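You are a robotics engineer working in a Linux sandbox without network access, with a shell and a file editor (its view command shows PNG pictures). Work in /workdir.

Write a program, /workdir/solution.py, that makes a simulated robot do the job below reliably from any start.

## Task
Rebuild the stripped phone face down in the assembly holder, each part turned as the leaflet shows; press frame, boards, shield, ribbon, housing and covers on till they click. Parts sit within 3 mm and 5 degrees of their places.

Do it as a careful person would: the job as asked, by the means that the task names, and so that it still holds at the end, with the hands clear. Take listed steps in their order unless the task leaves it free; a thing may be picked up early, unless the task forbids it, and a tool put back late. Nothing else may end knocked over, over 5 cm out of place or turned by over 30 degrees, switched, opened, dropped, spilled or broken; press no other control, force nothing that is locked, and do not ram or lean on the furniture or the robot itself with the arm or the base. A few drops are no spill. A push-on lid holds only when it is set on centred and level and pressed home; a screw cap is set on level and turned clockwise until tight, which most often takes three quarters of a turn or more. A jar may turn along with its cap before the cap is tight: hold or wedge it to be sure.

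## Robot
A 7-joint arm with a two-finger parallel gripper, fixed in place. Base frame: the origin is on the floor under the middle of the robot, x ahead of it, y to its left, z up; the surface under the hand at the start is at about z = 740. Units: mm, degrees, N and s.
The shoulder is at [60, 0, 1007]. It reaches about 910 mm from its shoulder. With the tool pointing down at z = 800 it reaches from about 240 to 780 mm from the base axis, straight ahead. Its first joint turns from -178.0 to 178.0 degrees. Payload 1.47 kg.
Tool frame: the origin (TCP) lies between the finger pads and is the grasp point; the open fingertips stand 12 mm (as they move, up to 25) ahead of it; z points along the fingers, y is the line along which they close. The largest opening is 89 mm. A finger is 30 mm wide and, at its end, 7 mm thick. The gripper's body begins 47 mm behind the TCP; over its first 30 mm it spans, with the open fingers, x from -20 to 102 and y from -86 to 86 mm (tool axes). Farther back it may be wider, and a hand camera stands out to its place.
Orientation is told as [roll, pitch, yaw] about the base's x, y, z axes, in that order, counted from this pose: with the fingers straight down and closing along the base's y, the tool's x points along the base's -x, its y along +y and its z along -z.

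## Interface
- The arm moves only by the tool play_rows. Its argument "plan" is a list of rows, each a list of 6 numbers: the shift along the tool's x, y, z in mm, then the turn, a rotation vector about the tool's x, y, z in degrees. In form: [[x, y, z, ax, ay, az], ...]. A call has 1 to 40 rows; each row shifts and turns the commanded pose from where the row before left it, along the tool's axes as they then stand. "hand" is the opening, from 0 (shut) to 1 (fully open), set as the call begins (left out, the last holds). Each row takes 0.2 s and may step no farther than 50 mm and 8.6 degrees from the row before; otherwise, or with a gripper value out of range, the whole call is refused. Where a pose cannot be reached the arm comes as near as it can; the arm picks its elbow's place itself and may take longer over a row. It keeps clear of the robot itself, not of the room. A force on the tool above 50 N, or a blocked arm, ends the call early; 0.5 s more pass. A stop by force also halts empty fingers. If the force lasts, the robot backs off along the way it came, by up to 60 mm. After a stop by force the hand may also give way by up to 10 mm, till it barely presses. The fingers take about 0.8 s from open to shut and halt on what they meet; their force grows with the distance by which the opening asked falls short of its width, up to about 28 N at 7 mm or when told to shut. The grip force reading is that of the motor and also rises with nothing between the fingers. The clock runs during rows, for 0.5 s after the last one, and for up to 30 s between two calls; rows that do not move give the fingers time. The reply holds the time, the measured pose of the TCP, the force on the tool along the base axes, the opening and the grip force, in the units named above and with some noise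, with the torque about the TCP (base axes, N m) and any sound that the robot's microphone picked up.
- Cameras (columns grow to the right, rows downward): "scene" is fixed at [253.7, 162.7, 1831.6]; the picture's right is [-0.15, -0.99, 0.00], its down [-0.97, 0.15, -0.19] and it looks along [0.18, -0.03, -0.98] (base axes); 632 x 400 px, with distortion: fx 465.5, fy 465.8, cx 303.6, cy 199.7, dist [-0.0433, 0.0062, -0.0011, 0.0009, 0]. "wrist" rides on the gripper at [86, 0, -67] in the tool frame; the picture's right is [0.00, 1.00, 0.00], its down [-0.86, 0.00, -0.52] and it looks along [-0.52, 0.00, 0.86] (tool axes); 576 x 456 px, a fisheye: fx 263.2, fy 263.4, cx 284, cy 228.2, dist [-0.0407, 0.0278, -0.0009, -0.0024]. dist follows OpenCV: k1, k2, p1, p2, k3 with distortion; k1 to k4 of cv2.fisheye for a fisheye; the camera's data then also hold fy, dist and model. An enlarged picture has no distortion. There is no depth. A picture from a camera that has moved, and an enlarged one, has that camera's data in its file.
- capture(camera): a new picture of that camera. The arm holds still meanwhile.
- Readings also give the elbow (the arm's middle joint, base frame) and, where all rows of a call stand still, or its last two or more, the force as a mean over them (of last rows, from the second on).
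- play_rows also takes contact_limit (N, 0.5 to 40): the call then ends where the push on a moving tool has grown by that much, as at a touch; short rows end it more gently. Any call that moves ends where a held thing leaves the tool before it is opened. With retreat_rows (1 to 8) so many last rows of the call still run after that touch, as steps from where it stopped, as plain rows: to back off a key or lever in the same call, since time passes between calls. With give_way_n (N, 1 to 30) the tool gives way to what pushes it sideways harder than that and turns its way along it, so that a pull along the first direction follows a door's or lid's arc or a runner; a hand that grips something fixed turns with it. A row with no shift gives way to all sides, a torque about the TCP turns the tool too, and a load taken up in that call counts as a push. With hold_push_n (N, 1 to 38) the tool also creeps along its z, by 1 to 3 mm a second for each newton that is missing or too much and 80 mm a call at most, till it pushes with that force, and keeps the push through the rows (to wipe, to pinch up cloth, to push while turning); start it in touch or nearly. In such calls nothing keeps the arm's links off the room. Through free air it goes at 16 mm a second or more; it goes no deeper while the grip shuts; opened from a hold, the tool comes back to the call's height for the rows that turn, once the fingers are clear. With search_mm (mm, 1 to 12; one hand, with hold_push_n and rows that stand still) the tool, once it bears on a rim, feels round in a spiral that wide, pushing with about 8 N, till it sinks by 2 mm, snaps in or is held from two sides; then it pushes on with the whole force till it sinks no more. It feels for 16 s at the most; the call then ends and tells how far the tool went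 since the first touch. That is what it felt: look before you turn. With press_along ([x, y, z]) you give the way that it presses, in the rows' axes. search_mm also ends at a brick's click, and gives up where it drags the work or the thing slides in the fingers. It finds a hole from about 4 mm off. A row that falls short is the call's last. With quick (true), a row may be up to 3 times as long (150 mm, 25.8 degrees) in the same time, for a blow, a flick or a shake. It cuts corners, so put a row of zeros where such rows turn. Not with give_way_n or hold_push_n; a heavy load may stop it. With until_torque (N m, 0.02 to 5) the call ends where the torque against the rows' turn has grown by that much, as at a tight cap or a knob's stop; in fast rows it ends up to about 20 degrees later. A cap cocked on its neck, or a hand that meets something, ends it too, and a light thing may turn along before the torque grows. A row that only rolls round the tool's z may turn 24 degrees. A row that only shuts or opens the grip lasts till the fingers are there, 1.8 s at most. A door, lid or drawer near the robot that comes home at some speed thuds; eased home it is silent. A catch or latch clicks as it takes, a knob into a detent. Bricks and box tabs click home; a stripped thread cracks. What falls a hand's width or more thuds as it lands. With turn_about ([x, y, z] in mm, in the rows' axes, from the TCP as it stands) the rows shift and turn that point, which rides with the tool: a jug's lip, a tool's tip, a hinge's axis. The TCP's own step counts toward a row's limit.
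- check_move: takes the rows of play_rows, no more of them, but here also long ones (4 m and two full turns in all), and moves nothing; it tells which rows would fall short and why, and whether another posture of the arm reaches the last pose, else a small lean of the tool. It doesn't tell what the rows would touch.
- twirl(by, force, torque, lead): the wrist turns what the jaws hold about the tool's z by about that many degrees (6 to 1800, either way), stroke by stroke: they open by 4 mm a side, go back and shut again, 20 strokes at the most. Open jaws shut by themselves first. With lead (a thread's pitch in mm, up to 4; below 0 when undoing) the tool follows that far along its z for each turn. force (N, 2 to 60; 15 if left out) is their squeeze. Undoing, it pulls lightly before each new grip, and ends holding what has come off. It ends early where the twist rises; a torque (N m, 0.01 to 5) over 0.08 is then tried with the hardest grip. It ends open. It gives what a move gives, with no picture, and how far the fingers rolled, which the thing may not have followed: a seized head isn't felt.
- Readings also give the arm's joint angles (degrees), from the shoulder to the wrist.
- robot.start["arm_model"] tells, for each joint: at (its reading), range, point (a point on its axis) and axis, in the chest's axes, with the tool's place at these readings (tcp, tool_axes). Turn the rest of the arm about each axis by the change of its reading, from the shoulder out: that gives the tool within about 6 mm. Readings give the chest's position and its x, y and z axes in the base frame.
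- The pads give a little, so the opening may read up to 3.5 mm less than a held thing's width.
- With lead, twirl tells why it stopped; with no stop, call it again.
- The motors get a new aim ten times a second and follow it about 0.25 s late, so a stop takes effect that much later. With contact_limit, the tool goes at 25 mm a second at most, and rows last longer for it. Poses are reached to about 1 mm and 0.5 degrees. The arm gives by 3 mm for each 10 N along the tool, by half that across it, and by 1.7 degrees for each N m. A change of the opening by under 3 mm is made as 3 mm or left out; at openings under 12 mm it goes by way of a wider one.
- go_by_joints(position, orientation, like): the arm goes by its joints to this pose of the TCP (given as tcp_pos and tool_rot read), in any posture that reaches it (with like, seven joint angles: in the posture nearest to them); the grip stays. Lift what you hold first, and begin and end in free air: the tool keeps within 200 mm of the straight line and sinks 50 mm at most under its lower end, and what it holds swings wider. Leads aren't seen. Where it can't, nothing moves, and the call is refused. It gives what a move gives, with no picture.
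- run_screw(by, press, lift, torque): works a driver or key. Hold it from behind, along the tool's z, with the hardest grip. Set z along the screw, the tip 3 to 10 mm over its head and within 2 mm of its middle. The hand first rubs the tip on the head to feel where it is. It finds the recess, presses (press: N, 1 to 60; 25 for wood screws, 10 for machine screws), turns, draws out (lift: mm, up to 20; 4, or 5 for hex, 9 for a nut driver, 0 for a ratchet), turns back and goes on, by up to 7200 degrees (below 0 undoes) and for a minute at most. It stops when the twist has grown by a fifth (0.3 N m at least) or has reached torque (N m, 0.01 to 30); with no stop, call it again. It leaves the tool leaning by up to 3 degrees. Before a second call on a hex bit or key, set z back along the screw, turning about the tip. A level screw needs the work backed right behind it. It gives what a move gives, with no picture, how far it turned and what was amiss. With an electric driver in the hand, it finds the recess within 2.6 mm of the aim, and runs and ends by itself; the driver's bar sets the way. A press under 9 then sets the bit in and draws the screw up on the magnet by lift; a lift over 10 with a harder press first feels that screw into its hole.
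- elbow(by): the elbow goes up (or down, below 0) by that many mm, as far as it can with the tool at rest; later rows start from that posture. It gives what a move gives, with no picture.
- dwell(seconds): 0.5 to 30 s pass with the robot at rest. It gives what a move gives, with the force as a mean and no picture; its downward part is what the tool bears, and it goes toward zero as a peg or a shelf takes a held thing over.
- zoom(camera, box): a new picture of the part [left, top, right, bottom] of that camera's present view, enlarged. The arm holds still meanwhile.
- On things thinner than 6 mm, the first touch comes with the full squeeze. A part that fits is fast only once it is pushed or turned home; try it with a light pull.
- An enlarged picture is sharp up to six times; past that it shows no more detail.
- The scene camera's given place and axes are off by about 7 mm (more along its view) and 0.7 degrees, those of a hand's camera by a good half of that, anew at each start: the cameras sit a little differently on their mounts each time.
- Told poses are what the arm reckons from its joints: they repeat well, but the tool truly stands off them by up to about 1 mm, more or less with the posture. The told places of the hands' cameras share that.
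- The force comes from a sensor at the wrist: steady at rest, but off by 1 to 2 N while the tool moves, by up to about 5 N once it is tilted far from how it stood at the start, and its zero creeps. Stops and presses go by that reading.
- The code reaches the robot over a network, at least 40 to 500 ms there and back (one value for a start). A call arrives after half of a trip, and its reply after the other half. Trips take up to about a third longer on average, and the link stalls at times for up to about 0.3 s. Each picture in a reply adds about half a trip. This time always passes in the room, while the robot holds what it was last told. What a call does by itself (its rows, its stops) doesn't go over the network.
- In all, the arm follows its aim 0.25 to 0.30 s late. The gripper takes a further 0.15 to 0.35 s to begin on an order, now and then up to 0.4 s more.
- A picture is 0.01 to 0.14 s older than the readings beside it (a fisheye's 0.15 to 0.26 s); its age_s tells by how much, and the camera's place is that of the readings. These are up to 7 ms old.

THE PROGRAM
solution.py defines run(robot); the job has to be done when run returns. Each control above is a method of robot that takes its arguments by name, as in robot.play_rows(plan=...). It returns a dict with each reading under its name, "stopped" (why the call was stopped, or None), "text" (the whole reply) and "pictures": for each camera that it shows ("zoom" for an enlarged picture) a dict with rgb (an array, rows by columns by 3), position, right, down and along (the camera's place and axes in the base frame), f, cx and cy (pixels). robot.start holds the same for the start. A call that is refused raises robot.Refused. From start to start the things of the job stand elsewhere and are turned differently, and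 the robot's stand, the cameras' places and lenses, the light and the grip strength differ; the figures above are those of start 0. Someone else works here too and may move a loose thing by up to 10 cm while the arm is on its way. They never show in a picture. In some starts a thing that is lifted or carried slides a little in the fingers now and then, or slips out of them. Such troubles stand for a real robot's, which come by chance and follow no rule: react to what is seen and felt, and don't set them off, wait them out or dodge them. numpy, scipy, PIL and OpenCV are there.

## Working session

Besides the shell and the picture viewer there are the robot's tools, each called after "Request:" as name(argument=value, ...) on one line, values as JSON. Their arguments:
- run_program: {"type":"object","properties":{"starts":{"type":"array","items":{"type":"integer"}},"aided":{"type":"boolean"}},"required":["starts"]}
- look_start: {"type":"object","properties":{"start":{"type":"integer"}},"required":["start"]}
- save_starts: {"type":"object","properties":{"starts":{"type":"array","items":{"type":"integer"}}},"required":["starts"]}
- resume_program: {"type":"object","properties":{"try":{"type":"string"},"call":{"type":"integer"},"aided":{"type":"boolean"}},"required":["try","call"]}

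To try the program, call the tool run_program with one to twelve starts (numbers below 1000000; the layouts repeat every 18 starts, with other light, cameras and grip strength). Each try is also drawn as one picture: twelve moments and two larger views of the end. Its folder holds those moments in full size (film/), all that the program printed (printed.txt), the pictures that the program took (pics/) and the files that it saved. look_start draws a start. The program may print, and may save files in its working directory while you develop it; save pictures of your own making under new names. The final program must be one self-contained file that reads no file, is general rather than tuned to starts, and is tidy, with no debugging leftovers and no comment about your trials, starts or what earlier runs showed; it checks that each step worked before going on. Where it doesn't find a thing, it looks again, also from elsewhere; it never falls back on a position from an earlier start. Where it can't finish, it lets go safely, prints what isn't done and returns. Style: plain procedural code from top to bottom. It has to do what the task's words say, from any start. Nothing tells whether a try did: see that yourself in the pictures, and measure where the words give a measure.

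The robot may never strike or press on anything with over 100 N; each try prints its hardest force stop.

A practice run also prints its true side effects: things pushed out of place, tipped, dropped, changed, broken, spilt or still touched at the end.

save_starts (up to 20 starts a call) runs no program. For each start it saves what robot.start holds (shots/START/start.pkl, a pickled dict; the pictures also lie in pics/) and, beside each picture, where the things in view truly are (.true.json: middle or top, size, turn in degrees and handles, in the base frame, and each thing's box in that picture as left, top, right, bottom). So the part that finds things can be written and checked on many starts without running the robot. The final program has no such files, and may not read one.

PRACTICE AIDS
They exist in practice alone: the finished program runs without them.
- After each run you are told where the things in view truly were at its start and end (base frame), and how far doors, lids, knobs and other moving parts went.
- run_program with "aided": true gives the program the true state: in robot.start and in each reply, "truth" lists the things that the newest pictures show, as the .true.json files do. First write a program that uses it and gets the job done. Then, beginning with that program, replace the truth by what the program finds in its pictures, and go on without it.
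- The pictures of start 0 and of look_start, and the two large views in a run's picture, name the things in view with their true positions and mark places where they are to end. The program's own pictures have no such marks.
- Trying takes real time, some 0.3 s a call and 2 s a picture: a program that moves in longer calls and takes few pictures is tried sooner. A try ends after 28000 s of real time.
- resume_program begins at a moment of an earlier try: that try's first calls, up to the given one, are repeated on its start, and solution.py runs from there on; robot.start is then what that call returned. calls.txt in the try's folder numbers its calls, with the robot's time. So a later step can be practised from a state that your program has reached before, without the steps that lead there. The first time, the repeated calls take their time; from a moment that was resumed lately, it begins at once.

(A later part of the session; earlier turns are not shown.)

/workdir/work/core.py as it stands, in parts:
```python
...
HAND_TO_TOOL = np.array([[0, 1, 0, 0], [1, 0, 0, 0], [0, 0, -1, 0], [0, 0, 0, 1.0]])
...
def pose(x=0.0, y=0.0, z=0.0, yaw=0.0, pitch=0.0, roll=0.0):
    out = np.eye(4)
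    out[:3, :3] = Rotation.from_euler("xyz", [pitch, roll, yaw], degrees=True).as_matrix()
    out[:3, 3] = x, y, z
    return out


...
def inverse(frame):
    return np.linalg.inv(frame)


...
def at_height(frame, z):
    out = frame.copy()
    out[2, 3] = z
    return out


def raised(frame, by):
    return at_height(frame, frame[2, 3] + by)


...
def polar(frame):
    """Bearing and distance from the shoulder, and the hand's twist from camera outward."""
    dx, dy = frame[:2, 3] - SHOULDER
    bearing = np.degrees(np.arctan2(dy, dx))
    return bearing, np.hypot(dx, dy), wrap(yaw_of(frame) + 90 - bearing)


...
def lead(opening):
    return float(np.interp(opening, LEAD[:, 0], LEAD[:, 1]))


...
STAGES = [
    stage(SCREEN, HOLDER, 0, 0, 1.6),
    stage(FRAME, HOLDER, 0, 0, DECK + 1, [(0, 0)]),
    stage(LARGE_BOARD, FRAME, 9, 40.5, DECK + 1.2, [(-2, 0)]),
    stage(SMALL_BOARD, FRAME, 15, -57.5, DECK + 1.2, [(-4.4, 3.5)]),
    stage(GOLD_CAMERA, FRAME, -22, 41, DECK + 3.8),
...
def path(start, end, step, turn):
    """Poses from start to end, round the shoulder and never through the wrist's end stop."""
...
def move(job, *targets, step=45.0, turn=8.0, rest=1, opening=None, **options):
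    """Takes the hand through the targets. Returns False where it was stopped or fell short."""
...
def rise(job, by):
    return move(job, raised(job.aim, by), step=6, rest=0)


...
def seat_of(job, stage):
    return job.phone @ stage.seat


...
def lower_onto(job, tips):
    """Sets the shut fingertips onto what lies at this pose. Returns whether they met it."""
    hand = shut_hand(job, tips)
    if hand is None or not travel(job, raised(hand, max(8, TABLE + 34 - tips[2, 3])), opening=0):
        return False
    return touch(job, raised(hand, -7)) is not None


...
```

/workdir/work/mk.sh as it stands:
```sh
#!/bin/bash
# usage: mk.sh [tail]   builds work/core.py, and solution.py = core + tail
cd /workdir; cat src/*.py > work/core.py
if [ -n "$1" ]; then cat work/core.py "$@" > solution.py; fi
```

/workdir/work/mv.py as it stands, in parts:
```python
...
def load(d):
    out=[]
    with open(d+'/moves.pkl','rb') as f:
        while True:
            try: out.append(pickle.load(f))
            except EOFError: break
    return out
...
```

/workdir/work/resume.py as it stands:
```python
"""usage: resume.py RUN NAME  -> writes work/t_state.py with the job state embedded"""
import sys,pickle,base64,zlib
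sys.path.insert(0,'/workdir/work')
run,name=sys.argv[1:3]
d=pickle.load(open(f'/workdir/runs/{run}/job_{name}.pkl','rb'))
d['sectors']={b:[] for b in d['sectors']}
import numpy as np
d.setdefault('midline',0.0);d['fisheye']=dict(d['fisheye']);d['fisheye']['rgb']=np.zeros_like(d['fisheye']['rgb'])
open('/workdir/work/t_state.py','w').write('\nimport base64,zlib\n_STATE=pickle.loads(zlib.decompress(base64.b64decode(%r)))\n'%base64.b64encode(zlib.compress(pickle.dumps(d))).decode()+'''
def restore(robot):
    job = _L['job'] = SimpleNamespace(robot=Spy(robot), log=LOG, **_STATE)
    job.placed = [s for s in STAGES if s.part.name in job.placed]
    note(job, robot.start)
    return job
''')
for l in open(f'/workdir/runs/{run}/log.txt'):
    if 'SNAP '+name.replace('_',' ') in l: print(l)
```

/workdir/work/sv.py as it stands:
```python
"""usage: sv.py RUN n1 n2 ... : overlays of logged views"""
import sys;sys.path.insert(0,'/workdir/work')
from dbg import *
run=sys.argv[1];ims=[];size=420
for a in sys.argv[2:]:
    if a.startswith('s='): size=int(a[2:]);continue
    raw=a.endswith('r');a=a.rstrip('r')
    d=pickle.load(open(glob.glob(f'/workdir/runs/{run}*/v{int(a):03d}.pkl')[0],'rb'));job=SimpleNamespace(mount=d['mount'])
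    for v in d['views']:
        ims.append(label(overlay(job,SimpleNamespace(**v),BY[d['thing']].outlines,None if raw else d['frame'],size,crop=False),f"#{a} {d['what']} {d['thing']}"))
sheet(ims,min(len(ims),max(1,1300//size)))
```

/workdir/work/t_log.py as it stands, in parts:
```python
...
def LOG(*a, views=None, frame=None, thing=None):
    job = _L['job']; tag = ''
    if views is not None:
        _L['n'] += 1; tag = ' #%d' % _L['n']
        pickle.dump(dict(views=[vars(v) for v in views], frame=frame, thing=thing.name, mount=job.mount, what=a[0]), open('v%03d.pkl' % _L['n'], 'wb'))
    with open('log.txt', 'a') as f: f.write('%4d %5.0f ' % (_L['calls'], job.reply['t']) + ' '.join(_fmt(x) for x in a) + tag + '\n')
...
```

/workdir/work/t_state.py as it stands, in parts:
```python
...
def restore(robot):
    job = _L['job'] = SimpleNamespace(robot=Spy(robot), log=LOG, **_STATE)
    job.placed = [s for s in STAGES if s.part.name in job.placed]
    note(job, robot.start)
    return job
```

```bash
cd /workdir; N=45 python3 work/sm.py 031
```

```text
== 031_start1 16 parts  863  1758 
  34    84 stray selfie camera (376.00 -28.30 755.00 | -84.92 | -0.1 -0.1) (2.20 -71.42 4.97 | 5.08 | -0.2 -0.1) True
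  34    84 drag? 16 150 14.00
  34    84 drag? 16 165 10.00
  34    84 drag? 16 180 6.00
  34    84 drag? 12 150 16.00
  34    84 drag? 12 165 12.00
  34    84 drag? 12 180 8.00
  36    98 touched 2.72
  37   103 dragged -0.18 [0.9, -0.2, 2.9]
  42   114 stray selfie camera (362.53 -28.10 755.55 | -84.92 | 0.0 -0.1) (2.00 -84.89 5.55 | 5.08 | -0.1 -0.1) True
  48   124 TEXT ['stopped in row 3: the held thing left the tool; the commanded pose is now the measured one']
  49   126 LOST selfie camera (357.71 -25.87 807.22 | -85.30 | -0.2 -0.1) 0.00
  78   173 side? 0.54 (355.88 3.38 748.00 | 179.29 | 0.0 0.0)
  84   193 face 0.05 (359.87 3.11 755.75 | -174.39 | 0.0 0.0) #8
  86   201 face 0.05 (359.87 3.11 755.75 | 5.61 | 0.0 0.0) #9
  86   201 side? 0.38 (526.69 -366.07 748.00 | -103.57 | 0.0 0.0)
 117   254 side? 0.55 (355.74 2.92 748.00 | -174.71 | 0.0 0.0)
 121   267 side? 0.39 (529.27 -362.68 748.00 | -103.86 | 0.0 0.0)
 144   301 side? 0.56 (358.87 2.18 748.00 | -20.86 | 0.0 0.0)
 150   320 face 0.05 (359.70 3.33 755.86 | -174.96 | 0.0 0.0) #16
 152   328 face 0.05 (359.70 3.33 755.86 | 5.04 | 0.0 0.0) #17
 152   328 side? 0.38 (527.38 -364.40 748.00 | -97.71 | 0.0 0.0)
 171   352 side? 0.55 (355.50 3.97 748.00 | -169.86 | 0.0 0.0)
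 177   371 face 0.05 (359.72 0.02 755.62 | -174.56 | 0.0 0.0) #20
 179   378 face 0.05 (359.72 0.02 755.62 | 5.44 | 0.0 0.0) #21
 179   378 side? 0.38 (530.41 -355.06 748.00 | -99.00 | 0.0 0.0)
 202   414 side? 0.56 (355.74 2.92 748.00 | -174.71 | 0.0 0.0)
 206   426 side? 0.37 (526.51 -366.24 748.00 | -97.57 | 0.0 0.0)
 210   436 FAIL locate     raise Trouble(f"the {thing.name} wasn't found") <run_path>.Trouble: the selfie camera wasn't found 
 391   814 SLID ear speaker (-0.00 0.03 -1.22 | 0.00 | 0.2 -0.2)
 427   868 side? 0.55 (355.88 3.38 748.00 | 179.29 | 0.0 0.0)
 433   886 face 0.05 (359.69 3.18 755.47 | -174.80 | 0.0 0.0) #75
 435   894 face 0.03 (359.69 3.18 755.47 | 5.20 | 0.0 0.0) #76
 435   894 side? 0.38 (502.61 4.52 748.00 | -167.86 | 0.0 0.0)
 470   955 side? 0.56 (355.74 2.92 748.00 | -174.71 | 0.0 0.0)
 476   970 face 0.04 (359.62 -0.04 755.17 | -174.70 | 0.0 0.0) #82
 478   977 face 0.05 (359.62 -0.04 755.17 | 5.30 | 0.0 0.0) #83
 478   977 side? 0.40 (277.81 104.29 748.00 | -129.86 | 0.0 0.0)
 513  1039 side? 0.55 (354.94 6.15 748.00 | -84.86 | 0.0 0.0)
 540  1087 side? 0.54 (355.74 4.55 748.00 | -169.86 | 0.0 0.0)
 546  1102 face 0.03 (359.90 -0.16 755.55 | -176.37 | 0.0 0.0) #93
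 548  1110 face 0.05 (359.90 -0.16 755.55 | 3.63 | 0.0 0.0) #94
 548  1110 side? 0.38 (530.32 -361.31 748.00 | -99.00 | 0.0 0.0)
 583  1174 side? 0.55 (355.74 2.92 748.00 | -174.71 | 0.0 0.0)
 589  1188 face 0.03 (359.92 -0.01 755.64 | -174.32 | 0.0 0.0) #100
== 031_start12 17 parts  583  1195 
 250   535 aside selfie camera (453.18 275.35 745.00 | 44.81 | 0.0 0.0) (453.64 275.02 745.99 | 44.90 | 0.0 0.0)
 285   599 placed selfie camera 2 (-0.35 -0.34 -0.59 | -0.10 | -0.1 0.1) TRUE tilt 0 z [761.0, 766.0] yaw 0.3
 344   708 placed loudspeaker 1 (-0.12 0.46 0.98 | 0.58 | 0.2 0.1) TRUE tilt 0 z [761.0, 766.0] yaw 1.2
 370   755 placed headphone jack 1 (-0.54 0.15 -0.31 | -0.13 | -0.4 3.4) TRUE tilt 0 z [761.0, 767.0] yaw 0.2
 386   789 SLID battery (0.02 -0.16 -4.10 | -0.03 | 2.5 0.3)
 403   814 TEXT ['stopped in row 1: the held thing left the tool; the commanded pose is now the measured one']
 578  1182 TEXT ['heard: snap, pop']
 579  1184 TEXT ['heard: pop']
== 031_start16 16 parts 1725  4213 
  57   138 side? 0.81 (485.72 -71.14 748.00 | 179.29 | 0.0 0.0)
  63   160 face 0.04 (485.46 -71.21 747.26 | -175.86 | 0.0 0.0) #3
  65   169 face 0.75 (485.46 -71.21 747.26 | 4.14 | 0.0 0.0) #4
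  73   194 aside selfie camera (365.86 25.70 748.00 | -89.83 | 0.0 0.0) (366.18 26.27 747.45 | -90.10 | 0.2 0.3)
  81   212 face 0.70 (366.85 26.30 748.12 | -90.11 | 0.0 0.0) #6
  89   235 aside selfie camera (365.86 25.70 748.00 | -89.83 | 0.0 0.0) (366.33 25.33 748.03 | -89.60 | 0.1 0.1)
  97   253 face 0.67 (366.20 25.27 747.86 | -89.47 | 0.0 0.0) #8
 104   273 aside selfie camera (365.86 25.70 748.00 | -89.83 | 0.0 0.0) (366.17 25.77 748.35 | -89.60 | -0.1 -0.1)
 112   291 face 0.69 (365.79 25.75 747.88 | -89.99 | 0.0 0.0) #10
 119   312 aside selfie camera (365.86 25.70 748.00 | -89.83 | 0.0 0.0) (366.54 25.29 747.89 | -89.70 | 0.1 -0.0)
 127   329 face 0.73 (365.92 25.38 748.19 | -89.39 | 0.0 0.0) #12
 140   362 aside selfie camera (365.86 25.70 748.00 | -89.83 | 0.0 0.0) (366.74 25.24 748.06 | -89.80 | -0.2 0.2)
 142   366 side? 0.47 (453.64 39.54 748.00 | -103.86 | 0.0 0.0)
 171   424 side? 0.84 (366.15 24.56 748.00 | -91.29 | 0.0 0.0)
 177   442 face 0.70 (366.63 25.31 748.53 | -91.03 | 0.0 0.0) #15
 185   464 aside selfie camera (365.74 65.70 748.00 | -89.83 | 0.0 0.0) (365.74 64.91 748.34 | -90.00 | 0.1 0.2)
 193   483 face 0.66 (365.68 64.79 748.18 | -89.21 | 0.0 0.0) #17
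 200   503 aside selfie camera (365.74 65.70 748.00 | -89.83 | 0.0 0.0) (366.40 65.91 748.28 | -89.80 | -0.0 0.1)
 208   521 face 0.73 (365.57 64.94 747.68 | -89.92 | 0.0 0.0) #19
 215   541 aside selfie camera (365.74 65.70 748.00 | -89.83 | 0.0 0.0) (366.27 65.46 747.67 | -89.90 | -0.1 -0.0)
 223   559 face 0.72 (366.25 65.38 747.96 | -89.63 | 0.0 0.0) #21
 230   579 aside selfie camera (365.74 65.70 748.00 | -89.83 | 0.0 0.0) (365.77 65.77 748.14 | -89.80 | -0.1 -0.0)
 238   597 face 0.76 (365.36 65.55 747.74 | -89.89 | 0.0 0.0) #23
 247   621 aside selfie camera (365.74 65.70 748.00 | -89.83 | 0.0 0.0) (365.74 65.13 747.65 | -89.90 | 0.1 -0.1)
 249   625 side? 0.44 (267.38 -147.27 748.00 | -91.00 | 0.0 0.0)
 280   689 side? 0.81 (366.12 65.05 748.00 | -91.43 | 0.0 0.0)
 286   707 face 0.68 (366.52 65.39 748.37 | -89.76 | 0.0 0.0) #26
 296   734 aside selfie camera (365.87 21.70 748.00 | -89.83 | 0.0 0.0) (366.44 21.67 748.38 | -89.80 | 0.1 0.0)
 304   752 face 0.70 (364.98 22.07 748.25 | -89.58 | 0.0 0.0) #28
 311   772 aside selfie camera (365.87 21.70 748.00 | -89.83 | 0.0 0.0) (366.04 22.57 748.37 | -89.60 | 0.1 -0.1)
 319   790 face 0.68 (365.25 21.52 747.83 | -89.73 | 0.0 0.0) #30
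 327   812 aside selfie camera (365.87 21.70 748.00 | -89.83 | 0.0 0.0) (366.10 21.62 748.03 | -89.70 | 0.0 0.1)
 335   830 face 0.68 (366.61 21.72 748.11 | -89.77 | 0.0 0.0) #32
 345   856 aside selfie camera (365.87 21.70 748.00 | -89.83 | 0.0 0.0) (366.27 22.03 747.50 | -90.10 | -0.1 -0.0)
 353   874 face 0.66 (365.83 22.01 747.82 | -90.27 | 0.0 0.0) #34
 360   894 aside selfie camera (365.87 21.70 748.00 | -89.83 | 0.0 0.0) (365.97 22.33 747.81 | -89.90 | -0.1 -0.1)
 362   898 side? 0.56 (473.99 3.01 748.00 | -174.86 | 0.0 0.0)
 368   911 face 0.05 (475.70 -10.91 767.71 | -179.40 | 0.0 0.0) #36
 370   920 face 0.05 (475.70 -10.91 767.71 | 0.60 | 0.0 0.0) #37
 395   965 side? 0.83 (366.71 21.68 748.00 | -92.71 | 0.0 0.0)
 401   983 face 0.69 (366.93 21.93 747.72 | -90.02 | 0.0 0.0) #39
 408  1004 aside selfie camera (365.74 65.70 748.00 | -89.83 | 0.0 0.0) (366.70 66.31 747.72 | -90.00 | 0.0 -0.1)
 416  1021 face 0.68 (366.80 66.20 748.40 | -89.72 | 0.0 0.0) #41
 423  1042 aside selfie camera (365.74 65.70 748.00 | -89.83 | 0.0 0.0) (366.00 65.66 748.50 | -89.90 | 0.0 0.0)
 431  1060 face 0.70 (366.37 65.60 748.25 | -89.68 | 0.0 0.0) #43
```

```bash
cd /workdir; awk '$1>=42 && $1<=62' runs/031_start1/log.txt | cut -c1-190; echo; awk '($1>=378 && $1<=412) || $1>=566' runs/031_start12/log.txt | cut -c1-190; grep -h "left the tool" runs/0[12]*/log.txt | wc -l;  grep -c "left the tool" runs/0[12]*/log.txt | grep -v ":0"; grep -h SLID runs/0*/log.txt | cut -c1-90
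```

```text
  42   114 spot selfie camera 0.81 (362.12 -28.12 755.00 | -84.35 | 0.0 0.0)
  42   114 sight selfie camera 0.95 (362.53 -28.10 755.55 | -84.92 | 0.0 -0.1) 0.94 (362.53 -28.10 755.55 | -84.85 | 0.1 -0.4) #3
  42   114 stray selfie camera (362.53 -28.10 755.55 | -84.92 | 0.0 -0.1) (2.00 -84.89 5.55 | 5.08 | -0.1 -0.1) True
  42   114 grip (0.00 -11.00 -5.10 | 0.00 | 0.0 0.0) True 5.65
  44   120 settle 0 [ 0.16 -0.05 -0.12 -0.12]
  45   122 gripped 8.00 28.10 [0.3, 0.2, 0.3]
  46   122 held selfie camera 0.97 0.97 (0.31 11.09 -20.12 | 0.01 | -0.3 -0.2) #4
  48   124 TEXT ['stopped in row 3: the held thing left the tool; the commanded pose is now the measured one']
  49   126 LOST selfie camera (357.71 -25.87 807.22 | -85.30 | -0.2 -0.1) 0.00
  51   131 spot selfie camera 0.11 (361.96 -9.80 752.00 | -89.15 | 0.0 0.0)
  53   136 spot selfie camera 0.12 (357.46 1.47 752.00 | -84.72 | 0.0 0.0)
  53   136 sight selfie camera 0.35 (353.75 1.59 738.26 | -83.07 | -0.1 -0.1) 0.35 (353.45 1.91 737.79 | -81.14 | -2.9 -0.6) #5
  55   140 guesses selfie camera [(0.19, 448.0, -91.0, -68), (0.15, 461.0, -141.0, -80), (0.1, 469.0, -115.0, -57)]
  57   143 spot selfie camera 0.16 (448.94 -93.93 750.00 | -51.52 | 0.0 0.0)
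  59   148 spot selfie camera 0.07 (447.43 -93.85 750.00 | -44.02 | 0.0 0.0)

 381   781 settle 5 [-0.1  -0.15  0.15 -0.02]
 382   784 gripped 56.00 28.30 [-0.7, 0.3, 0.4]
 383   784 held battery 1.00 1.00 (-0.20 -1.92 -15.75 | -0.10 | -0.0 -0.3) #76
 386   789 held battery 0.29 1.00 (-0.15 -2.08 -19.85 | -0.13 | 2.5 -0.0) #77
 386   789 SLID battery (0.02 -0.16 -4.10 | -0.03 | 2.5 0.3)
 387   789 base frame 0.91 0.92 (-0.53 0.02 0.02 | 0.09 | 0.0 0.0) #78
 403   814 TEXT ['stopped in row 1: the held thing left the tool; the commanded pose is now the measured one']
 403   815 down True (-4.30 0.19 4.28 | 0.30 | 2.5 0.4) [-2.8, 1.7, -0.2]
 407   823 spot battery 0.62 (540.58 361.68 766.07 | -45.11 | 0.0 0.0)
 409   827 spot battery 0.61 (540.28 361.38 766.07 | -44.81 | 0.0 0.0)
 409   827 sight battery 0.77 (540.60 361.69 766.75 | -44.98 | 0.3 -0.1) 0.81 (540.57 361.76 766.81 | -45.12 | 0.3 0.4) #79
 409   827 base frame 0.79 0.79 (0.38 0.19 0.01 | -0.03 | -0.0 0.0) #80
 409   827 placed battery 1 (0.04 0.04 0.67 | 0.17 | 0.3 -0.1) TRUE tilt 0 z [761.0, 766.0] yaw 0.2
 409   827 SNAP battery
 411   833 spot shield 0.42 (439.08 414.04 755.90 | -42.30 | 0.0 0.0)
 568  1163 settle 6 [ 0.12  0.12 -0.   -0.09]
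 569  1164 down False (-0.06 -0.24 4.81 | 0.09 | -0.1 -0.1) [-0.2, 0.3, -0.3]
 573  1172 spot lens cover 0.64 (565.63 419.67 772.57 | -45.55 | 0.0 0.0)
 575  1176 spot lens cover 0.71 (565.62 418.25 772.57 | -45.55 | 0.0 0.0)
 575  1176 sight lens cover 0.98 (566.62 419.17 774.23 | -45.41 | 0.2 -0.2) 0.99 (566.62 419.18 774.24 | -45.47 | 0.2 -1.1) #117
 575  1176 base back plate 0.76 0.76 (-0.25 0.61 0.01 | -0.61 | -0.0 0.0) #118
 575  1176 placed lens cover 1 (0.09 -0.46 1.65 | 0.19 | 0.4 -0.2) TRUE tilt 0 z [771.0, 774.0] yaw 0.6
 578  1182 TEXT ['heard: snap, pop']
 578  1184 press 26 True -0.98 [-9.7, -8.0, 24.6]
 579  1184 TEXT ['heard: pop']
 581  1191 spot lens cover 0.68 (567.74 418.69 774.23 | -45.41 | 0.0 0.0)
 583  1195 spot lens cover 0.41 (567.33 419.88 774.23 | -44.89 | 0.0 0.0)
 583  1195 sight lens cover 0.88 (566.64 419.24 772.66 | -45.56 | -0.0 -0.2) 0.90 (566.67 419.24 772.61 | -45.59 | -0.0 -1.1) #119
 583  1195 base back plate 0.65 0.74 (-0.05 -0.07 -0.08 | 0.05 | -0.0 -0.0) #120
 583  1195 placed lens cover 2 (0.11 -0.32 0.16 | -0.02 | 0.1 -0.2) TRUE tilt 0 z [770.0, 773.0] yaw 0.5
 583  1195 SNAP lens cover
10
runs/019_start0/log.txt:1
runs/022_start0/log.txt:1
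runs/024_start0/log.txt:1
runs/025_start10/log.txt:1
runs/025_start12/log.txt:1
runs/025_start3/log.txt:1
runs/025_start6/log.txt:1
runs/026_start2/log.txt:3
 119   304 SLID frame (0.57 -0.01 -3.03 | 0.33 | -0.6 1.7)
 341   734 SLID vibration motor (-0.00 -0.61 -0.58 | 0.00 | -0.1 -0.3)
 548  1127 SLID back plate (-0.19 0.01 0.52 | -0.23 | -0.5 0.2)
 313   629 SLID loudspeaker (-0.00 0.02 -2.13 | 0.06 | -0.1 -0.0)
 391   814 SLID ear speaker (-0.00 0.03 -1.22 | 0.00 | 0.2 -0.2)
 810  1649 SLID back plate (-0.19 -0.01 0.53 | -0.21 | -0.5 0.1)
 386   789 SLID battery (0.02 -0.16 -4.10 | -0.03 | 2.5 0.3)
 841  2049 SLID ear speaker (0.03 0.30 0.90 | -0.00 | -8.8 -0.3)
```

```bash
cd /workdir; cat > work/slips.py <<'EOF'
import pickle,glob,numpy as np,sys,os
np.set_printoptions(precision=0,suppress=True,linewidth=200)
for d in sorted(glob.glob('/workdir/runs/0*')):
    if not os.path.exists(d+'/moves.pkl'): continue
    if len(sys.argv)>1 and d.split('/')[-1]<sys.argv[1]: continue
    M=[];f=open(d+'/moves.pkl','rb')
    while True:
        try: M.append(pickle.load(f))
        except EOFError: break
    for i,(n,name,k,aim,out) in enumerate(M):
        if 'left the tool' in (out.get('stopped') or ''):
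            j=i-1
            while j>0 and M[j][4]['finger_force']>15: j-=1
            g=M[j+1][4]
            print(d.split('/')[-1],n,'w',g['opening'],'rel',np.array(out['tcp_pos'])-g['tcp_pos'],'z',out['tcp_pos'][2],'dt %.1f'%(out['t']-g['t']),'call dt %.1f'%(out['t']-M[i-1][4]['t']),out['stopped'][:18],len(k['plan']),out.get('heard'),out['opening'])
EOF
python3 work/slips.py; cat work/mv.py; python3 work/mv.py runs/031_start12 387 404 | cut -c1-220
```

```text
019_start0 124 w 41.6 rel [0. 0. 0.] z 782.3 dt 0.0 call dt 2.2 stopped in row 3:  6 None 41.6
022_start0 116 w 19.2 rel [ 2. -6. 34.] z 812.3 dt 3.1 call dt 1.2 stopped in row 3:  13 None 6.6
024_start0 348 w 7.3 rel [-105.  -99.   27.] z 807.5 dt 4.6 call dt 2.7 stopped in row 10: 14 None 0.0
025_start10 506 w 65.9 rel [-54.  83.  36.] z 807.0 dt 3.3 call dt 1.9 stopped in row 7:  24 None 54.1
025_start12 409 w 19.2 rel [138. -22.  20.] z 796.6 dt 17.9 call dt 1.7 stopped in row 5:  5 None 8.0
025_start3 477 w 9.9 rel [-121.   44.   31.] z 807.3 dt 3.7 call dt 2.3 stopped in row 9:  14 None 0.0
025_start6 325 w 16.8 rel [ 99. -46.  27.] z 807.3 dt 4.3 call dt 2.3 stopped in row 8:  14 None 4.8
026_start2 101 w 0.0 rel [-1.  0.  6.] z 772.2 dt 1.6 call dt 1.6 stopped in row 4:  10 None 0.0
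026_start2 108 w 0.0 rel [-1. -0.  5.] z 771.6 dt 1.6 call dt 1.6 stopped in row 4:  10 None 0.0
026_start2 113 w 0.0 rel [0. 0. 0.] z 766.7 dt 0.0 call dt 2.1 stopped in row 3:  5 None 0.0
031_start1 48 w 8.0 rel [ 6.  3. 31.] z 807.1 dt 2.4 call dt 1.0 stopped in row 3:  16 None 0.0
031_start12 403 w 56.0 rel [-27. 159.  16.] z 790.2 dt 31.2 call dt 0.5 stopped in row 1:  5 None 44.8
import pickle,sys,numpy as np
def load(d):
    out=[]
    with open(d+'/moves.pkl','rb') as f:
        while True:
            try: out.append(pickle.load(f))
            except EOFError: break
    return out
if __name__=='__main__':
    a,b=int(sys.argv[2]),int(sys.argv[3])
    for c,n,k,aim,r in load(sys.argv[1]):
        if a<=c<=b:
            kk={x:y for x,y in k.items() if x!='plan'}
            print(c,n,len(k.get('plan',[])),kk,r['t'],r['tcp_pos'],r['tool_rot'],r['ft_force'],r['opening'],r['finger_force'],r['stopped'])
388 play_rows 3 {} 791.3 [541.0, 363.5, 790.0] [0.0, 0.1, -135.1] [-0.5, -0.2, -0.6] 56.0 28.2 None
389 play_rows 5 {} 792.9 [541.0, 363.4, 789.8] [0.0, 0.0, -134.7] [0.0, 0.3, -0.6] 56.0 27.6 None
390 play_rows 5 {} 794.5 [540.8, 363.4, 790.0] [-0.1, 0.0, -135.0] [-0.4, 0.2, -0.5] 56.0 27.7 None
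391 play_rows 5 {} 796.2 [541.2, 363.5, 790.3] [-0.1, 0.1, -135.0] [-0.7, 0.0, -0.6] 56.0 28.5 None
392 play_rows 5 {} 797.8 [541.1, 363.4, 789.9] [-0.1, 0.0, -135.0] [-0.5, -0.1, -0.6] 56.0 28.0 None
393 play_rows 5 {} 799.4 [541.8, 364.0, 790.2] [-0.1, 0.1, -135.0] [-0.6, 0.5, -0.7] 56.0 27.6 None
394 play_rows 5 {} 801.1 [540.9, 363.5, 789.0] [-0.1, 0.0, -135.0] [-0.4, 0.1, -0.7] 56.0 27.9 None
395 play_rows 5 {} 802.7 [541.3, 363.7, 791.1] [-0.1, 0.1, -135.0] [-0.4, 0.5, -0.5] 56.0 28.2 None
396 play_rows 5 {} 804.5 [541.3, 363.6, 789.8] [-0.1, 0.1, -135.0] [-0.3, 0.1, -0.6] 56.0 27.5 None
397 play_rows 5 {} 806.2 [541.0, 363.4, 789.9] [-0.1, 0.1, -135.0] [-0.4, 0.2, -0.7] 56.0 27.7 None
398 play_rows 5 {} 807.8 [541.0, 363.3, 789.5] [-0.1, 0.0, -135.0] [-0.6, 0.3, -0.2] 56.0 28.2 None
399 play_rows 5 {} 809.5 [540.7, 363.7, 789.8] [-0.1, 0.1, -135.0] [-0.2, 0.7, -0.6] 56.0 27.7 None
400 play_rows 5 {} 811.1 [541.1, 364.0, 789.3] [-0.1, 0.0, -135.0] [-0.1, 0.3, -0.7] 56.0 28.1 None
401 play_rows 5 {} 812.7 [540.7, 364.0, 789.8] [-0.1, 0.0, -135.0] [-0.4, 0.0, -0.6] 56.0 27.7 None
402 play_rows 5 {} 814.3 [540.6, 363.5, 789.8] [-0.1, 0.0, -135.0] [-0.3, 0.3, -0.7] 56.0 27.9 None
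403 play_rows 5 {} 814.8 [538.2, 366.8, 790.2] [-0.4, 0.0, -134.7] [-2.8, 1.7, -0.2] 44.8 1.8 stopped in row 1: the held thing left the tool; the commanded pose is now the measured one
404 play_rows 5 {'hand': 0.6685393258426966} 816.8 [538.4, 366.8, 790.2] [-0.4, -0.2, -134.6] [-0.6, 0.2, 0.0] 59.8 0.0 None
```

```bash
cd /workdir; python3 work/sv.py 031_start1 s=420 4r 8r 5r
```

```text
(no output)
```

View /workdir/work/t.png

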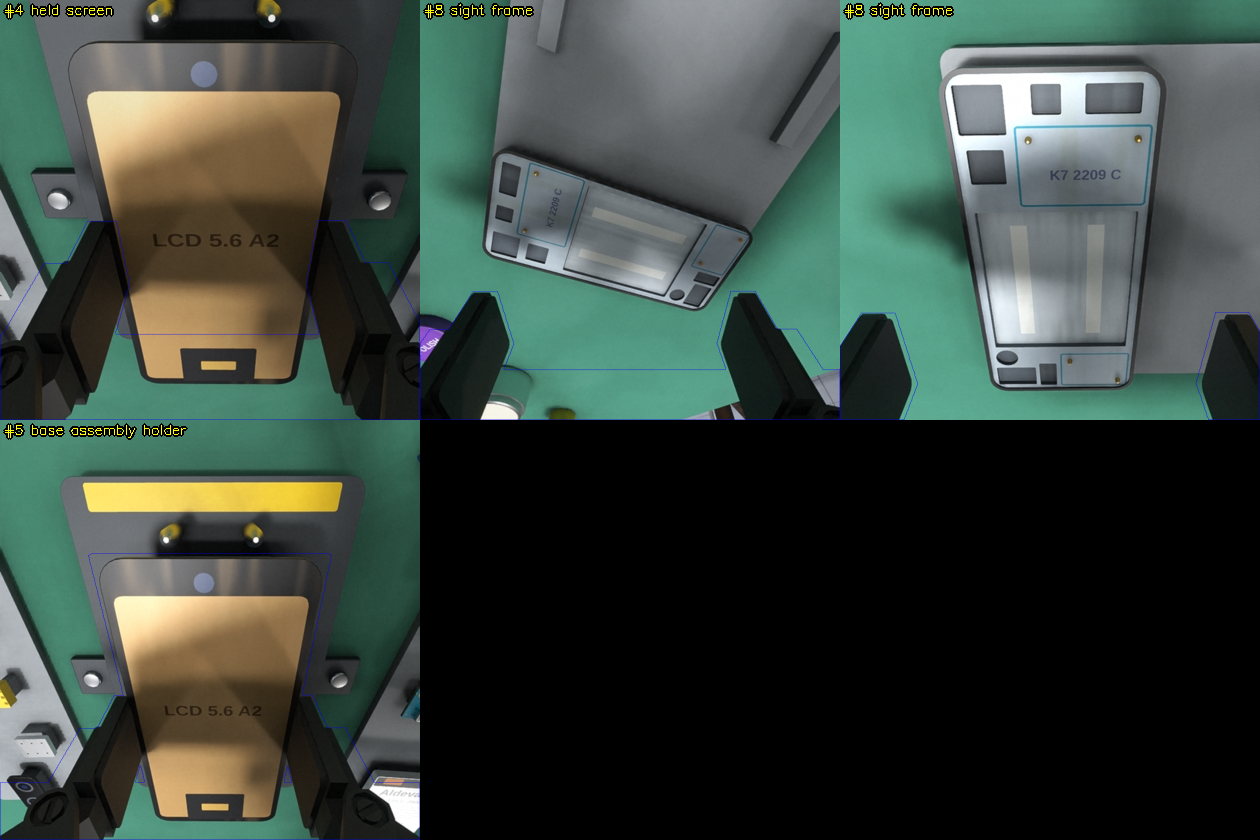

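```bash
cd /workdir; sed -i "s#glob.glob(f'/workdir/runs/{run}\*/v#glob.glob(f'/workdir/runs/{run}/v#" work/sv.py; python3 work/sv.py 031_start1 s=400 4r 8r 9r
```

```text
(no output)
```

View /workdir/work/t.png

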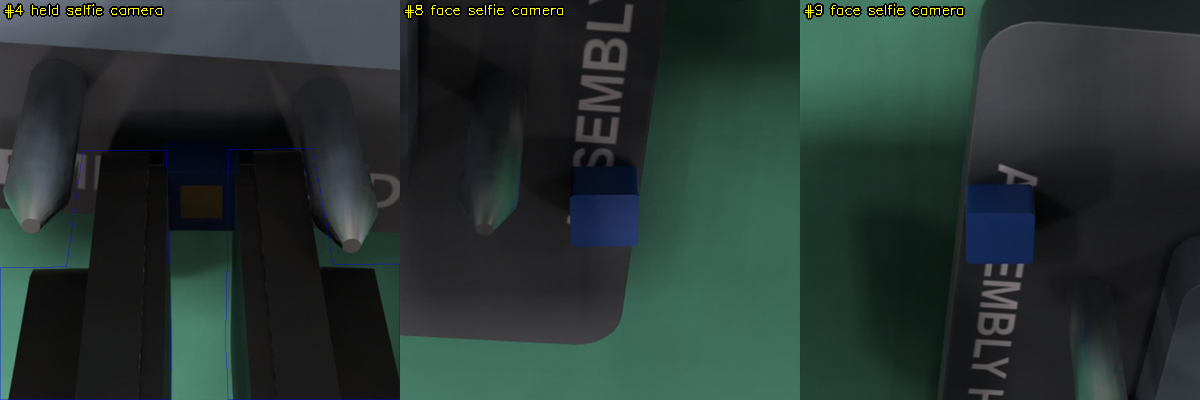

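```bash
cd /workdir; grep -h "heard" runs/0*/log.txt | grep -o "heard: [a-z, ]*" | sort | uniq -c; grep -B3 -A2 "pop" runs/0*/log.txt | cut -c1-170 | head -50; python3 work/mv.py runs/031_start12 576 580 | cut -c1-200; cat runs/031_start12/printed.txt | head; grep -h " press " runs/03*/log.txt runs/029*/log.txt| cut -c1-80 | head -70
```

```text
      2 heard: pop
    121 heard: snap
      5 heard: snap, pop
      3 heard: snap, pop, pop
      1 heard: snap, snap
runs/025_start12/log.txt- 583  1085 TEXT ['stops so far: 1, the hardest at 52 N']
runs/025_start12/log.txt- 583  1088 touch 0.12 1.19
runs/025_start12/log.txt- 584  1088 TEXT ['stops so far: 1, the hardest at 52 N']
runs/025_start12/log.txt: 585  1091 TEXT ['heard: snap, pop', 'stops so far: 1, the hardest at 52 N']
runs/025_start12/log.txt- 585  1096 press 23 -0.51 [-1.7, -0.9, 2.8]
runs/025_start12/log.txt- 586  1096 TEXT ['heard: snap', 'stops so far: 1, the hardest at 52 N']
--
runs/025_start13/log.txt- 613  1179 sight lens cover 0.81 (424.59 419.85 774.67 | -44.81 | -0.2 0.3) 0.79 (424.61 419.86 774.60 | -44.94 | -0.5 1.3) #94
runs/025_start13/log.txt- 613  1179 placed lens cover (-0.23 0.63 1.54 | 0.17 | -0.1 0.4)
runs/025_start13/log.txt- 616  1184 touch -0.50 1.04
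runs/025_start13/log.txt: 618  1187 TEXT ['heard: snap, pop, pop']
runs/025_start13/log.txt- 618  1191 press 23 -0.66 [-1.4, -1.8, 4.0]
runs/025_start13/log.txt- 619  1191 TEXT ['heard: snap, snap']
--
runs/025_start7/log.txt- 568  1063 sight lens cover 0.83 (546.70 47.95 774.87 | -89.80 | 0.1 -0.0) 0.81 (546.63 47.85 774.93 | -89.57 | 0.4 1.4) #96
runs/025_start7/log.txt- 568  1063 placed lens cover (-0.05 -0.02 1.74 | -0.09 | 0.1 0.1)
runs/025_start7/log.txt- 571  1068 touch -0.87 0.87
runs/025_start7/log.txt: 572  1068 TEXT ['heard: snap, pop']
runs/025_start7/log.txt- 572  1072 press 16 -0.53 [-0.5, 0.4, 2.5]
runs/025_start7/log.txt- 573  1072 TEXT ['heard: snap']
--
runs/029_start1/log.txt- 601  1229 placed lens cover 2 (0.70 -0.28 1.27 | -0.76 | 0.3 -0.1) 
runs/029_start1/log.txt- 602  1229 TEXT ['stops so far: 1, the hardest at 50 N']
runs/029_start1/log.txt- 603  1232 TEXT ['stops so far: 1, the hardest at 50 N']
runs/029_start1/log.txt: 604  1234 TEXT ['heard: snap, pop', 'stops so far: 1, the hardest at 50 N']
runs/029_start1/log.txt- 604  1238 press 26 True -1.51 [-10.5, 1.1, 25.9]
runs/029_start1/log.txt- 605  1238 TEXT ['heard: snap', 'stops so far: 1, the hardest at 50 N']
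--
runs/029_start16/log.txt- 921  2441 spot lens cover 0.76 (546.50 47.79 772.56 | -91.12 | 0.0 0.0)
runs/029_start16/log.txt- 921  2441 sight lens cover 0.92 (547.95 47.73 774.16 | -90.94 | 0.1 0.3) 0.91 (547.94 47.73 774.15 | -90.84 | 0.3 1.4) #136
runs/029_start16/log.txt- 921  2441 placed lens cover 1 (-0.29 0.27 1.61 | -0.87 | 0.1 0.4) TRUE tilt 0 z [771.0, 774.0] yaw -0.9
runs/029_start16/log.txt: 924  2447 TEXT ['heard: snap, pop, pop']
runs/029_start16/log.txt- 924  2451 press 26 True -1.64 [-10.5, -0.1, 26.7]
runs/029_start16/log.txt- 925  2451 TEXT ['heard: snap']
--
runs/029_start5/log.txt- 549  1056 spot lens cover 0.70 (528.30 384.21 773.20 | -45.06 | 0.0 0.0)
runs/029_start5/log.txt- 549  1056 sight lens cover 0.97 (528.93 384.86 774.49 | -45.30 | 0.1 -0.1) 0.97 (528.93 384.86 774.49 | -45.31 | 0.1 -0.5) #97
runs/029_start5/log.txt- 549  1056 placed lens cover 1 (-0.01 0.24 1.29 | -0.24 | 0.2 -0.0) TRUE tilt 0 z [771.0, 774.0] yaw 0.1
runs/029_start5/log.txt: 552  1061 TEXT ['heard: snap, pop, pop']
runs/029_start5/log.txt- 552  1064 press 26 True -1.11 [-8.8, -8.3, 26.1]
runs/029_start5/log.txt- 555  1070 spot lens cover 0.64 (529.78 384.29 774.49 | -45.30 | 0.0 0.0)
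--
runs/031_start1/log.txt- 855  1739 base back plate 0.98 0.98 (0.10 0.25 0.06 | -0.42 | 0.0 0.0) #166
runs/031_start1/log.txt- 855  1739 placed lens cover 1 (-0.27 0.10 1.49 | 0.60 | 0.1 -0.1) 
runs/031_start1/log.txt- 858  1747 press 26 True -1.37 [-7.5, -0.2, 21.4]
runs/031_start1/log.txt: 859  1747 TEXT ['heard: pop']
runs/031_start1/log.txt- 861  1753 spot lens cover 0.71 (497.79 -4.56 774.58 | -89.49 | 0.0 0.0)
runs/031_start1/log.txt- 863  1758 spot lens cover 0.44 (498.65 -3.88 774.58 | -88.97 | 0.0 0.0)
--
runs/031_start12/log.txt- 575  1176 sight lens cover 0.98 (566.62 419.17 774.23 | -45.41 | 0.2 -0.2) 0.99 (566.62 419.18 774.24 | -45.47 | 0.2 -1.1) #117
576 play_rows 7 {'hand': 0.0} 1178.9 [565.5, 419.9, 806.6] [-0.2, 0.0, -135.6] [-0.3, 0.3, -0.2] 0.0 22.4 None
577 play_rows 13 {'contact_limit': 2.0} 1181.5 [566.1, 419.6, 798.2] [-0.2, 0.0, -135.6] [-0.4, 0.0, 0.7] 0.0 22.6 stopped in row 10: the force on the tool changed by as much as was asked; the command
578 play_rows 12 {'hold_push_n': 26} 1184.5 [567.4, 420.6, 796.2] [-0.1, 0.2, -135.6] [-9.7, -8.0, 24.6] 0.0 21.6 None
579 play_rows 8 {} 1186.8 [565.7, 419.4, 802.8] [-0.2, 0.0, -135.6] [-0.6, 0.2, -0.4] 0.0 22.6 None
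580 play_rows 16 {'hand': 1.0} 1190.6 [566.2, 419.6, 829.2] [-0.1, -0.1, 154.6] [-0.5, 0.5, -0.1] 88.9 0.0 None
 260   549 press 26 True -3.81 [-10.1, 2.5, 25.5]
 292   621 press 26 True -0.04 [-9.8, 3.0, 25.6]
 323   684 press 26 True 1.88 [-8.7, 3.9, 26.0]
 720  1455 press 26 True -1.00 [-10.1, 0.5, 26.0]
 758  1531 press 26 True -0.82 [-8.3, -0.2, 23.9]
 792  1605 press 26 False -0.53 [-9.5, -0.3, 24.8]
 793  1608 press 38 True -1.23 [-15.7, 0.1, 38.3]
 825  1680 press 26 True -0.59 [-10.9, -0.5, 25.9]
 858  1747 press 26 True -1.37 [-7.5, -0.2, 21.4]
  81   185 press 26 True -3.81 [-10.5, -8.5, 26.8]
 116   260 press 26 True -0.02 [-10.8, -8.7, 26.2]
 159   346 press 26 True 1.82 [-10.3, -6.2, 24.9]
 437   884 press 26 True -0.75 [-11.4, -8.3, 25.9]
 472   955 press 26 True -0.76 [-12.0, -7.6, 26.7]
 508  1035 press 26 False -0.37 [-10.9, -7.9, 26.6]
 509  1038 press 38 True -1.17 [-17.6, -12.7, 38.6]
 540  1109 press 26 True -0.58 [-11.6, -9.0, 25.8]
 578  1184 press 26 True -0.98 [-9.7, -8.0, 24.6]
 659  1623 press 26 True -3.98 [-11.8, -0.4, 26.0]
 692  1705 press 26 True 0.38 [-10.9, -0.4, 27.0]
 721  1778 press 26 True 2.13 [-11.3, 0.5, 25.5]
1573  3834 press 26 True -1.08 [-11.2, -0.7, 27.4]
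1612  3932 press 26 True -1.46 [-12.1, 0.6, 27.7]
1644  4015 press 26 False -0.65 [-9.4, 0.7, 26.6]
1645  4019 press 38 True -1.45 [-14.8, 1.7, 38.8]
1681  4110 press 26 True -0.65 [-9.8, 0.8, 26.0]
1720  4201 press 26 True -1.59 [-10.2, -0.4, 26.5]
 132   331 press 26 True -3.75 [-11.4, 0.5, 25.8]
 163   398 press 26 True 0.26 [-11.3, 0.7, 25.5]
 196   460 press 26 True 2.17 [-9.6, 1.1, 26.1]
 461   949 press 26 True -1.07 [-12.0, 1.9, 29.0]
 497  1018 press 26 True -0.86 [-10.8, 1.5, 25.4]
 532  1090 press 26 True -1.16 [-9.1, 0.4, 26.2]
 562  1155 press 26 True -0.82 [-10.0, 1.8, 25.8]
 604  1238 press 26 True -1.51 [-10.5, 1.1, 25.9]
  91   197 press 26 True -3.54 [-9.5, -7.8, 25.2]
 125   265 press 26 True 0.13 [-10.7, -9.2, 26.4]
 155   326 press 26 True 1.90 [-9.7, -6.4, 26.1]
 415   814 press 26 True -0.70 [-11.4, -8.1, 26.2]
 450   882 press 26 True -0.84 [-11.2, -8.9, 26.4]
 480   948 press 26 True -0.88 [-10.3, -8.4, 25.4]
 512  1015 press 26 True -0.76 [-11.1, -9.3, 25.7]
 592  1148 press 26 True -1.58 [-9.9, -7.6, 24.8]
 220   647 press 26 True -3.95 [-9.5, 0.4, 25.5]
 255   728 press 26 True 0.41 [-9.3, 0.0, 25.7]
 289   808 press 26 True 1.83 [-9.8, 0.0, 28.6]
 798  2142 press 26 True -1.01 [-10.1, -0.1, 25.0]
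 830  2219 press 26 True -0.88 [-10.6, 0.2, 25.5]
 865  2304 press 26 False -0.80 [-10.0, 0.1, 27.0]
 866  2308 press 38 True -1.30 [-14.4, 0.8, 36.9]
 896  2384 press 26 True -0.89 [-9.3, -0.3, 26.1]
 924  2451 press 26 True -1.64 [-10.5, -0.1, 26.7]
  87   185 press 26 True -3.91 [-9.6, -6.8, 25.7]
 116   248 press 26 True 0.02 [-11.2, -7.8, 26.4]
 149   310 press 26 True 1.68 [-7.8, -5.1, 24.9]
 412   786 press 26 True -1.07 [-9.5, -7.5, 24.4]
 454   864 press 26 True -1.40 [-9.2, -6.2, 26.5]
 486   932 press 26 False -0.83 [-9.8, -8.8, 26.5]
 487   935 press 38 True -1.33 [-15.3, -13.1, 38.0]
 521  1003 press 26 True -0.98 [-8.5, -6.9, 25.6]
 552  1064 press 26 True -1.11 [-8.8, -8.3, 26.1]
```

```bash
cd /workdir; python3 work/resume.py 031_start12 back_plate; cat > work/t_pop.py <<'EOF'
def run(robot):
    job = restore(robot); job.aim = job.hand.copy()
    lens, plate = STAGES[-1], STAGES[-2]
    def trial(name, frame, forces, stop=False, along=None):
        lower_onto(job, frame)
        LOG(name, 'touch', (job.hand @ pose(z=-lead(0)))[2, 3] - frame[2, 3])
        for f in forces:
            opts = {}
            if along:
                b = np.radians(polar(job.hand)[0]); d = np.array([along*np.cos(b), along*np.sin(b), -1.0])
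                opts['press_along'] = ((job.aim @ HAND_TO_TOOL)[:3, :3].T @ d / np.linalg.norm(d)).tolist()
            z0 = job.aim[2,3]
            move(job, step=1.0, turn=2.0, rest=10, hold_push_n=f, **opts)
            job.aim = raised(at_height(job.aim, job.hand[2, 3]), -0.3 * f)
            LOG(name, f, job.reply.get('heard'), job.reply['ft_force'], inverse(frame) @ job.hand @ pose(z=-lead(0)))
            if stop and job.reply.get('heard'): break
        rise(job, 25); LOG(name, 'up', job.reply.get('heard'))
        job.aim = job.hand.copy()
    trial('lens', seat_of(job, lens), (5, 7, 9, 11, 13, 15, 18, 22), True)
    trial('plate', seat_of(job, plate), (26,))
    trial('lens2', seat_of(job, lens), (8, 11, 14, 17, 20, 23, 26))
    trial('plate', seat_of(job, plate), (10, 18, 26, 38))
    trial('lens3', seat_of(job, lens), (8, 14, 20, 26), along=-0.25)
    trial('plate', seat_of(job, plate), (10, 18, 26, 38), along=-0.4)
EOF
work/mk.sh work/t_log.py work/t_state.py work/t_pop.py
```

```text
 545  1120 SNAP back plate
```

Request:
resume_program(try="031_start12", call=575)

```text
start 12: the program ran to its end; ended at 1292 s after 45 calls; force stops 0; side effects: ph back is still touched; picture: runs/032_start12/film.png
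truly, at the start (base frame, mm): copper backed screen middle [385.0, 610.0, 754.0], turned -10.0 degrees; large camera module middle [491.0, 537.0, 756.0], turned -43.0 degrees; gold camera module middle [523.0, 508.0, 756.0], turned -43.0 degrees; red ear speaker middle [495.0, 477.0, 755.0], turned -43.0 degrees; black loudspeaker middle [406.0, 445.0, 756.0], turned -43.0 degrees; yellow headphone jack middle [466.0, 446.0, 756.0], turned -43.0 degrees; white pouch battery middle [563.0, 206.0, 755.0], turned -51.0 degrees; pocketed middle frame middle [287.0, 626.0, 756.0], turned -10.0 degrees; large teal circuit board middle [661.0, 309.0, 754.0], turned -51.0 degrees; small teal port board middle [622.0, 278.0, 755.0], turned -51.0 degrees; silver shield can middle [438.0, 415.0, 754.0], turned -43.0 degrees; orange ribbon link middle [672.0, 261.0, 753.0], turned -51.0 degrees; black inner housing middle [689.0, 118.0, 752.0], turned -65.0 degrees; steel blue back plate middle [730.0, 27.0, 754.0], turned -65.0 degrees; twin lens cover middle [391.0, 396.0, 755.0], turned -43.0 degrees; circuit rest middle [610.0, 245.0, 746.0], turned -51.0 degrees
truly, at the end (base frame, mm): copper backed screen middle [546.0, 369.0, 759.0], turned -45.0 degrees; pocketed middle frame middle [546.0, 369.0, 762.0], turned -45.0 degrees; black inner housing middle [546.0, 369.0, 767.0], turned -45.0 degrees; steel blue back plate middle [546.0, 369.0, 770.0], turned -45.0 degrees; twin lens cover middle [566.0, 420.0, 771.0], turned -45.0 degrees; small parts rest middle [450.0, 461.0, 746.0], turned -43.0 degrees; circuit rest middle [610.0, 245.0, 746.0], turned -51.0 degrees; phone rebuild leaflet middle [764.0, 500.0, 873.0], turned -51.0 degrees; wide parts rest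 middle [336.0, 618.0, 746.0], turned -10.0 degrees; wide parts rest middle [709.0, 73.0, 746.0], turned -65.0 degrees
```

```bash
cd /workdir; grep -v TEXT runs/032_start12/log.txt | cut -c1-170; tail -3 runs/032_start12/calls.txt | cut -c1-200
```

```text
   2  1180 lens touch 1.23
   3  1183 lens 5 None [-0.3, 0.2, 4.7] (-0.04 1.11 0.74 | 0.21 | 0.4 0.2)
   4  1186 lens 7 None [-1.2, -0.6, 7.5] (-0.25 1.65 0.64 | 0.21 | 0.5 0.2)
   5  1188 lens 9 None [-2.0, -1.2, 9.3] (-0.18 1.72 0.44 | 0.21 | 0.5 0.2)
   6  1191 lens 11 None [-3.2, -2.1, 10.8] (-0.18 1.86 0.34 | 0.21 | 0.5 0.2)
   7  1194 lens 13 None [-4.4, -3.4, 13.6] (-0.18 2.00 0.14 | 0.21 | 0.5 0.2)
   8  1196 lens 15 None [-5.2, -4.2, 15.1] (0.17 2.07 -0.16 | 0.21 | 0.5 0.2)
   9  1199 lens 18 snap, pop [-7.1, -6.0, 21.9] (0.10 1.82 -1.06 | 0.21 | 0.4 0.2)
  10  1201 lens up snap
  12  1206 plate touch -0.16
  13  1209 plate 26 None [-12.6, -9.4, 26.2] (0.53 0.16 -0.66 | -0.09 | 0.1 0.1)
  14  1211 plate up None
  16  1217 lens2 touch -0.37
  17  1219 lens2 8 None [-3.8, -2.6, 8.1] (0.80 0.01 -0.87 | -0.19 | -0.2 -0.1)
  18  1222 lens2 11 None [-5.4, -4.1, 10.7] (0.73 0.36 -0.97 | -0.19 | -0.2 -0.1)
  19  1225 lens2 14 None [-7.1, -5.6, 15.1] (0.77 0.65 -1.06 | -0.19 | -0.2 -0.2)
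  20  1227 lens2 17 None [-7.2, -6.3, 17.8] (0.81 0.69 -1.16 | 0.11 | -0.1 -0.3)
  21  1230 lens2 20 None [-8.5, -7.5, 20.7] (0.74 0.76 -1.26 | 0.11 | -0.1 -0.3)
  22  1232 lens2 23 None [-9.0, -7.1, 22.4] (0.91 1.16 -1.26 | 0.21 | 0.0 -0.2)
  23  1235 lens2 26 pop [-9.8, -8.6, 26.5] (1.09 1.77 -1.26 | 0.21 | 0.1 -0.3)
  24  1237 lens2 up None
  26  1243 plate touch 0.04
  27  1245 plate 10 None [-3.2, -1.7, 10.2] (0.64 1.36 -0.36 | -0.29 | 0.1 -0.0)
  28  1248 plate 18 None [-6.7, -5.0, 18.5] (0.76 1.43 -0.56 | -0.19 | 0.1 -0.1)
  29  1251 plate 26 None [-10.1, -7.6, 25.0] (0.76 1.57 -0.66 | -0.09 | 0.1 -0.1)
  30  1253 plate 38 None [-16.5, -12.4, 38.3] (0.83 1.50 -1.06 | 0.01 | 0.1 -0.1)
  31  1256 plate up None
  33  1261 lens3 touch -0.37
  34  1264 lens3 8 None [-1.2, 0.1, 8.3] (0.52 0.65 -0.87 | 0.01 | 0.3 -0.1)
  35  1266 lens3 14 None [-1.5, -0.2, 13.7] (0.63 0.66 -0.86 | 0.01 | 0.5 -0.2)
  36  1269 lens3 20 None [-3.6, -1.6, 21.4] (0.91 0.75 -0.96 | 0.00 | 0.7 -0.2)
  37  1272 lens3 26 None [-3.0, -2.2, 27.1] (0.89 0.99 -1.06 | -0.10 | 1.1 -0.3)
  38  1274 lens3 up None
  40  1279 plate touch 0.14
  41  1282 plate 10 None [1.3, 1.7, 10.5] (0.18 0.55 -0.36 | 0.00 | 0.7 -0.4)
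  42  1284 plate 18 None [1.3, 0.9, 18.3] (0.15 0.57 -0.46 | -0.00 | 0.9 -0.5)
  43  1287 plate 26 None [1.3, 1.1, 26.9] (0.20 0.56 -0.55 | -0.01 | 1.2 -0.6)
  44  1290 plate 38 None [0.6, 0.6, 40.9] (0.17 0.56 -0.55 | -0.01 | 1.7 -0.7)
  45  1292 plate up None
618 1287.0 s play_rows
619 1289.7 s play_rows
620 1292.1 s play_rows
```

```bash
cd /workdir; python3 - <<'EOF'
s=open('work/t_pop.py').read()
i=s.index("    trial('lens', ")
s=s[:i]+'''    def tr():
        out = job.robot.zoom(camera='wrist', box=[150, 100, 430, 400])
        for t in out.get('truth', []):
            if 'cover' in t['name'] or 'plate' in t['name']: LOG({k: v for k, v in t.items()})
    trial('lens', seat_of(job, lens), (8, 12, 14, 16, 17, 18, 19, 20, 22), True, along=-0.36)
    tr()
    trial('lens2', seat_of(job, lens), (14, 20, 26, 32, 38), along=-0.38)
    tr()
    trial('lens3', seat_of(job, lens), (14, 20, 26, 32))
    tr()
    trial('lens4', seat_of(job, lens), (14, 20, 26, 32, 38), along=-0.38)
    trial('plateA', seat_of(job, plate) @ pose(0, -50), (20, 38), along=-0.38)
    trial('plateB', seat_of(job, plate) @ pose(15, 50), (20, 38), along=-0.38)
    rise(job, 40)
'''
s=s.replace("        job.aim = job.hand.copy()\n    def","    def")
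open('work/t_pop.py','w').write(s)
EOF
work/mk.sh work/t_log.py work/t_state.py work/t_pop.py
```

```text
(no output)
```

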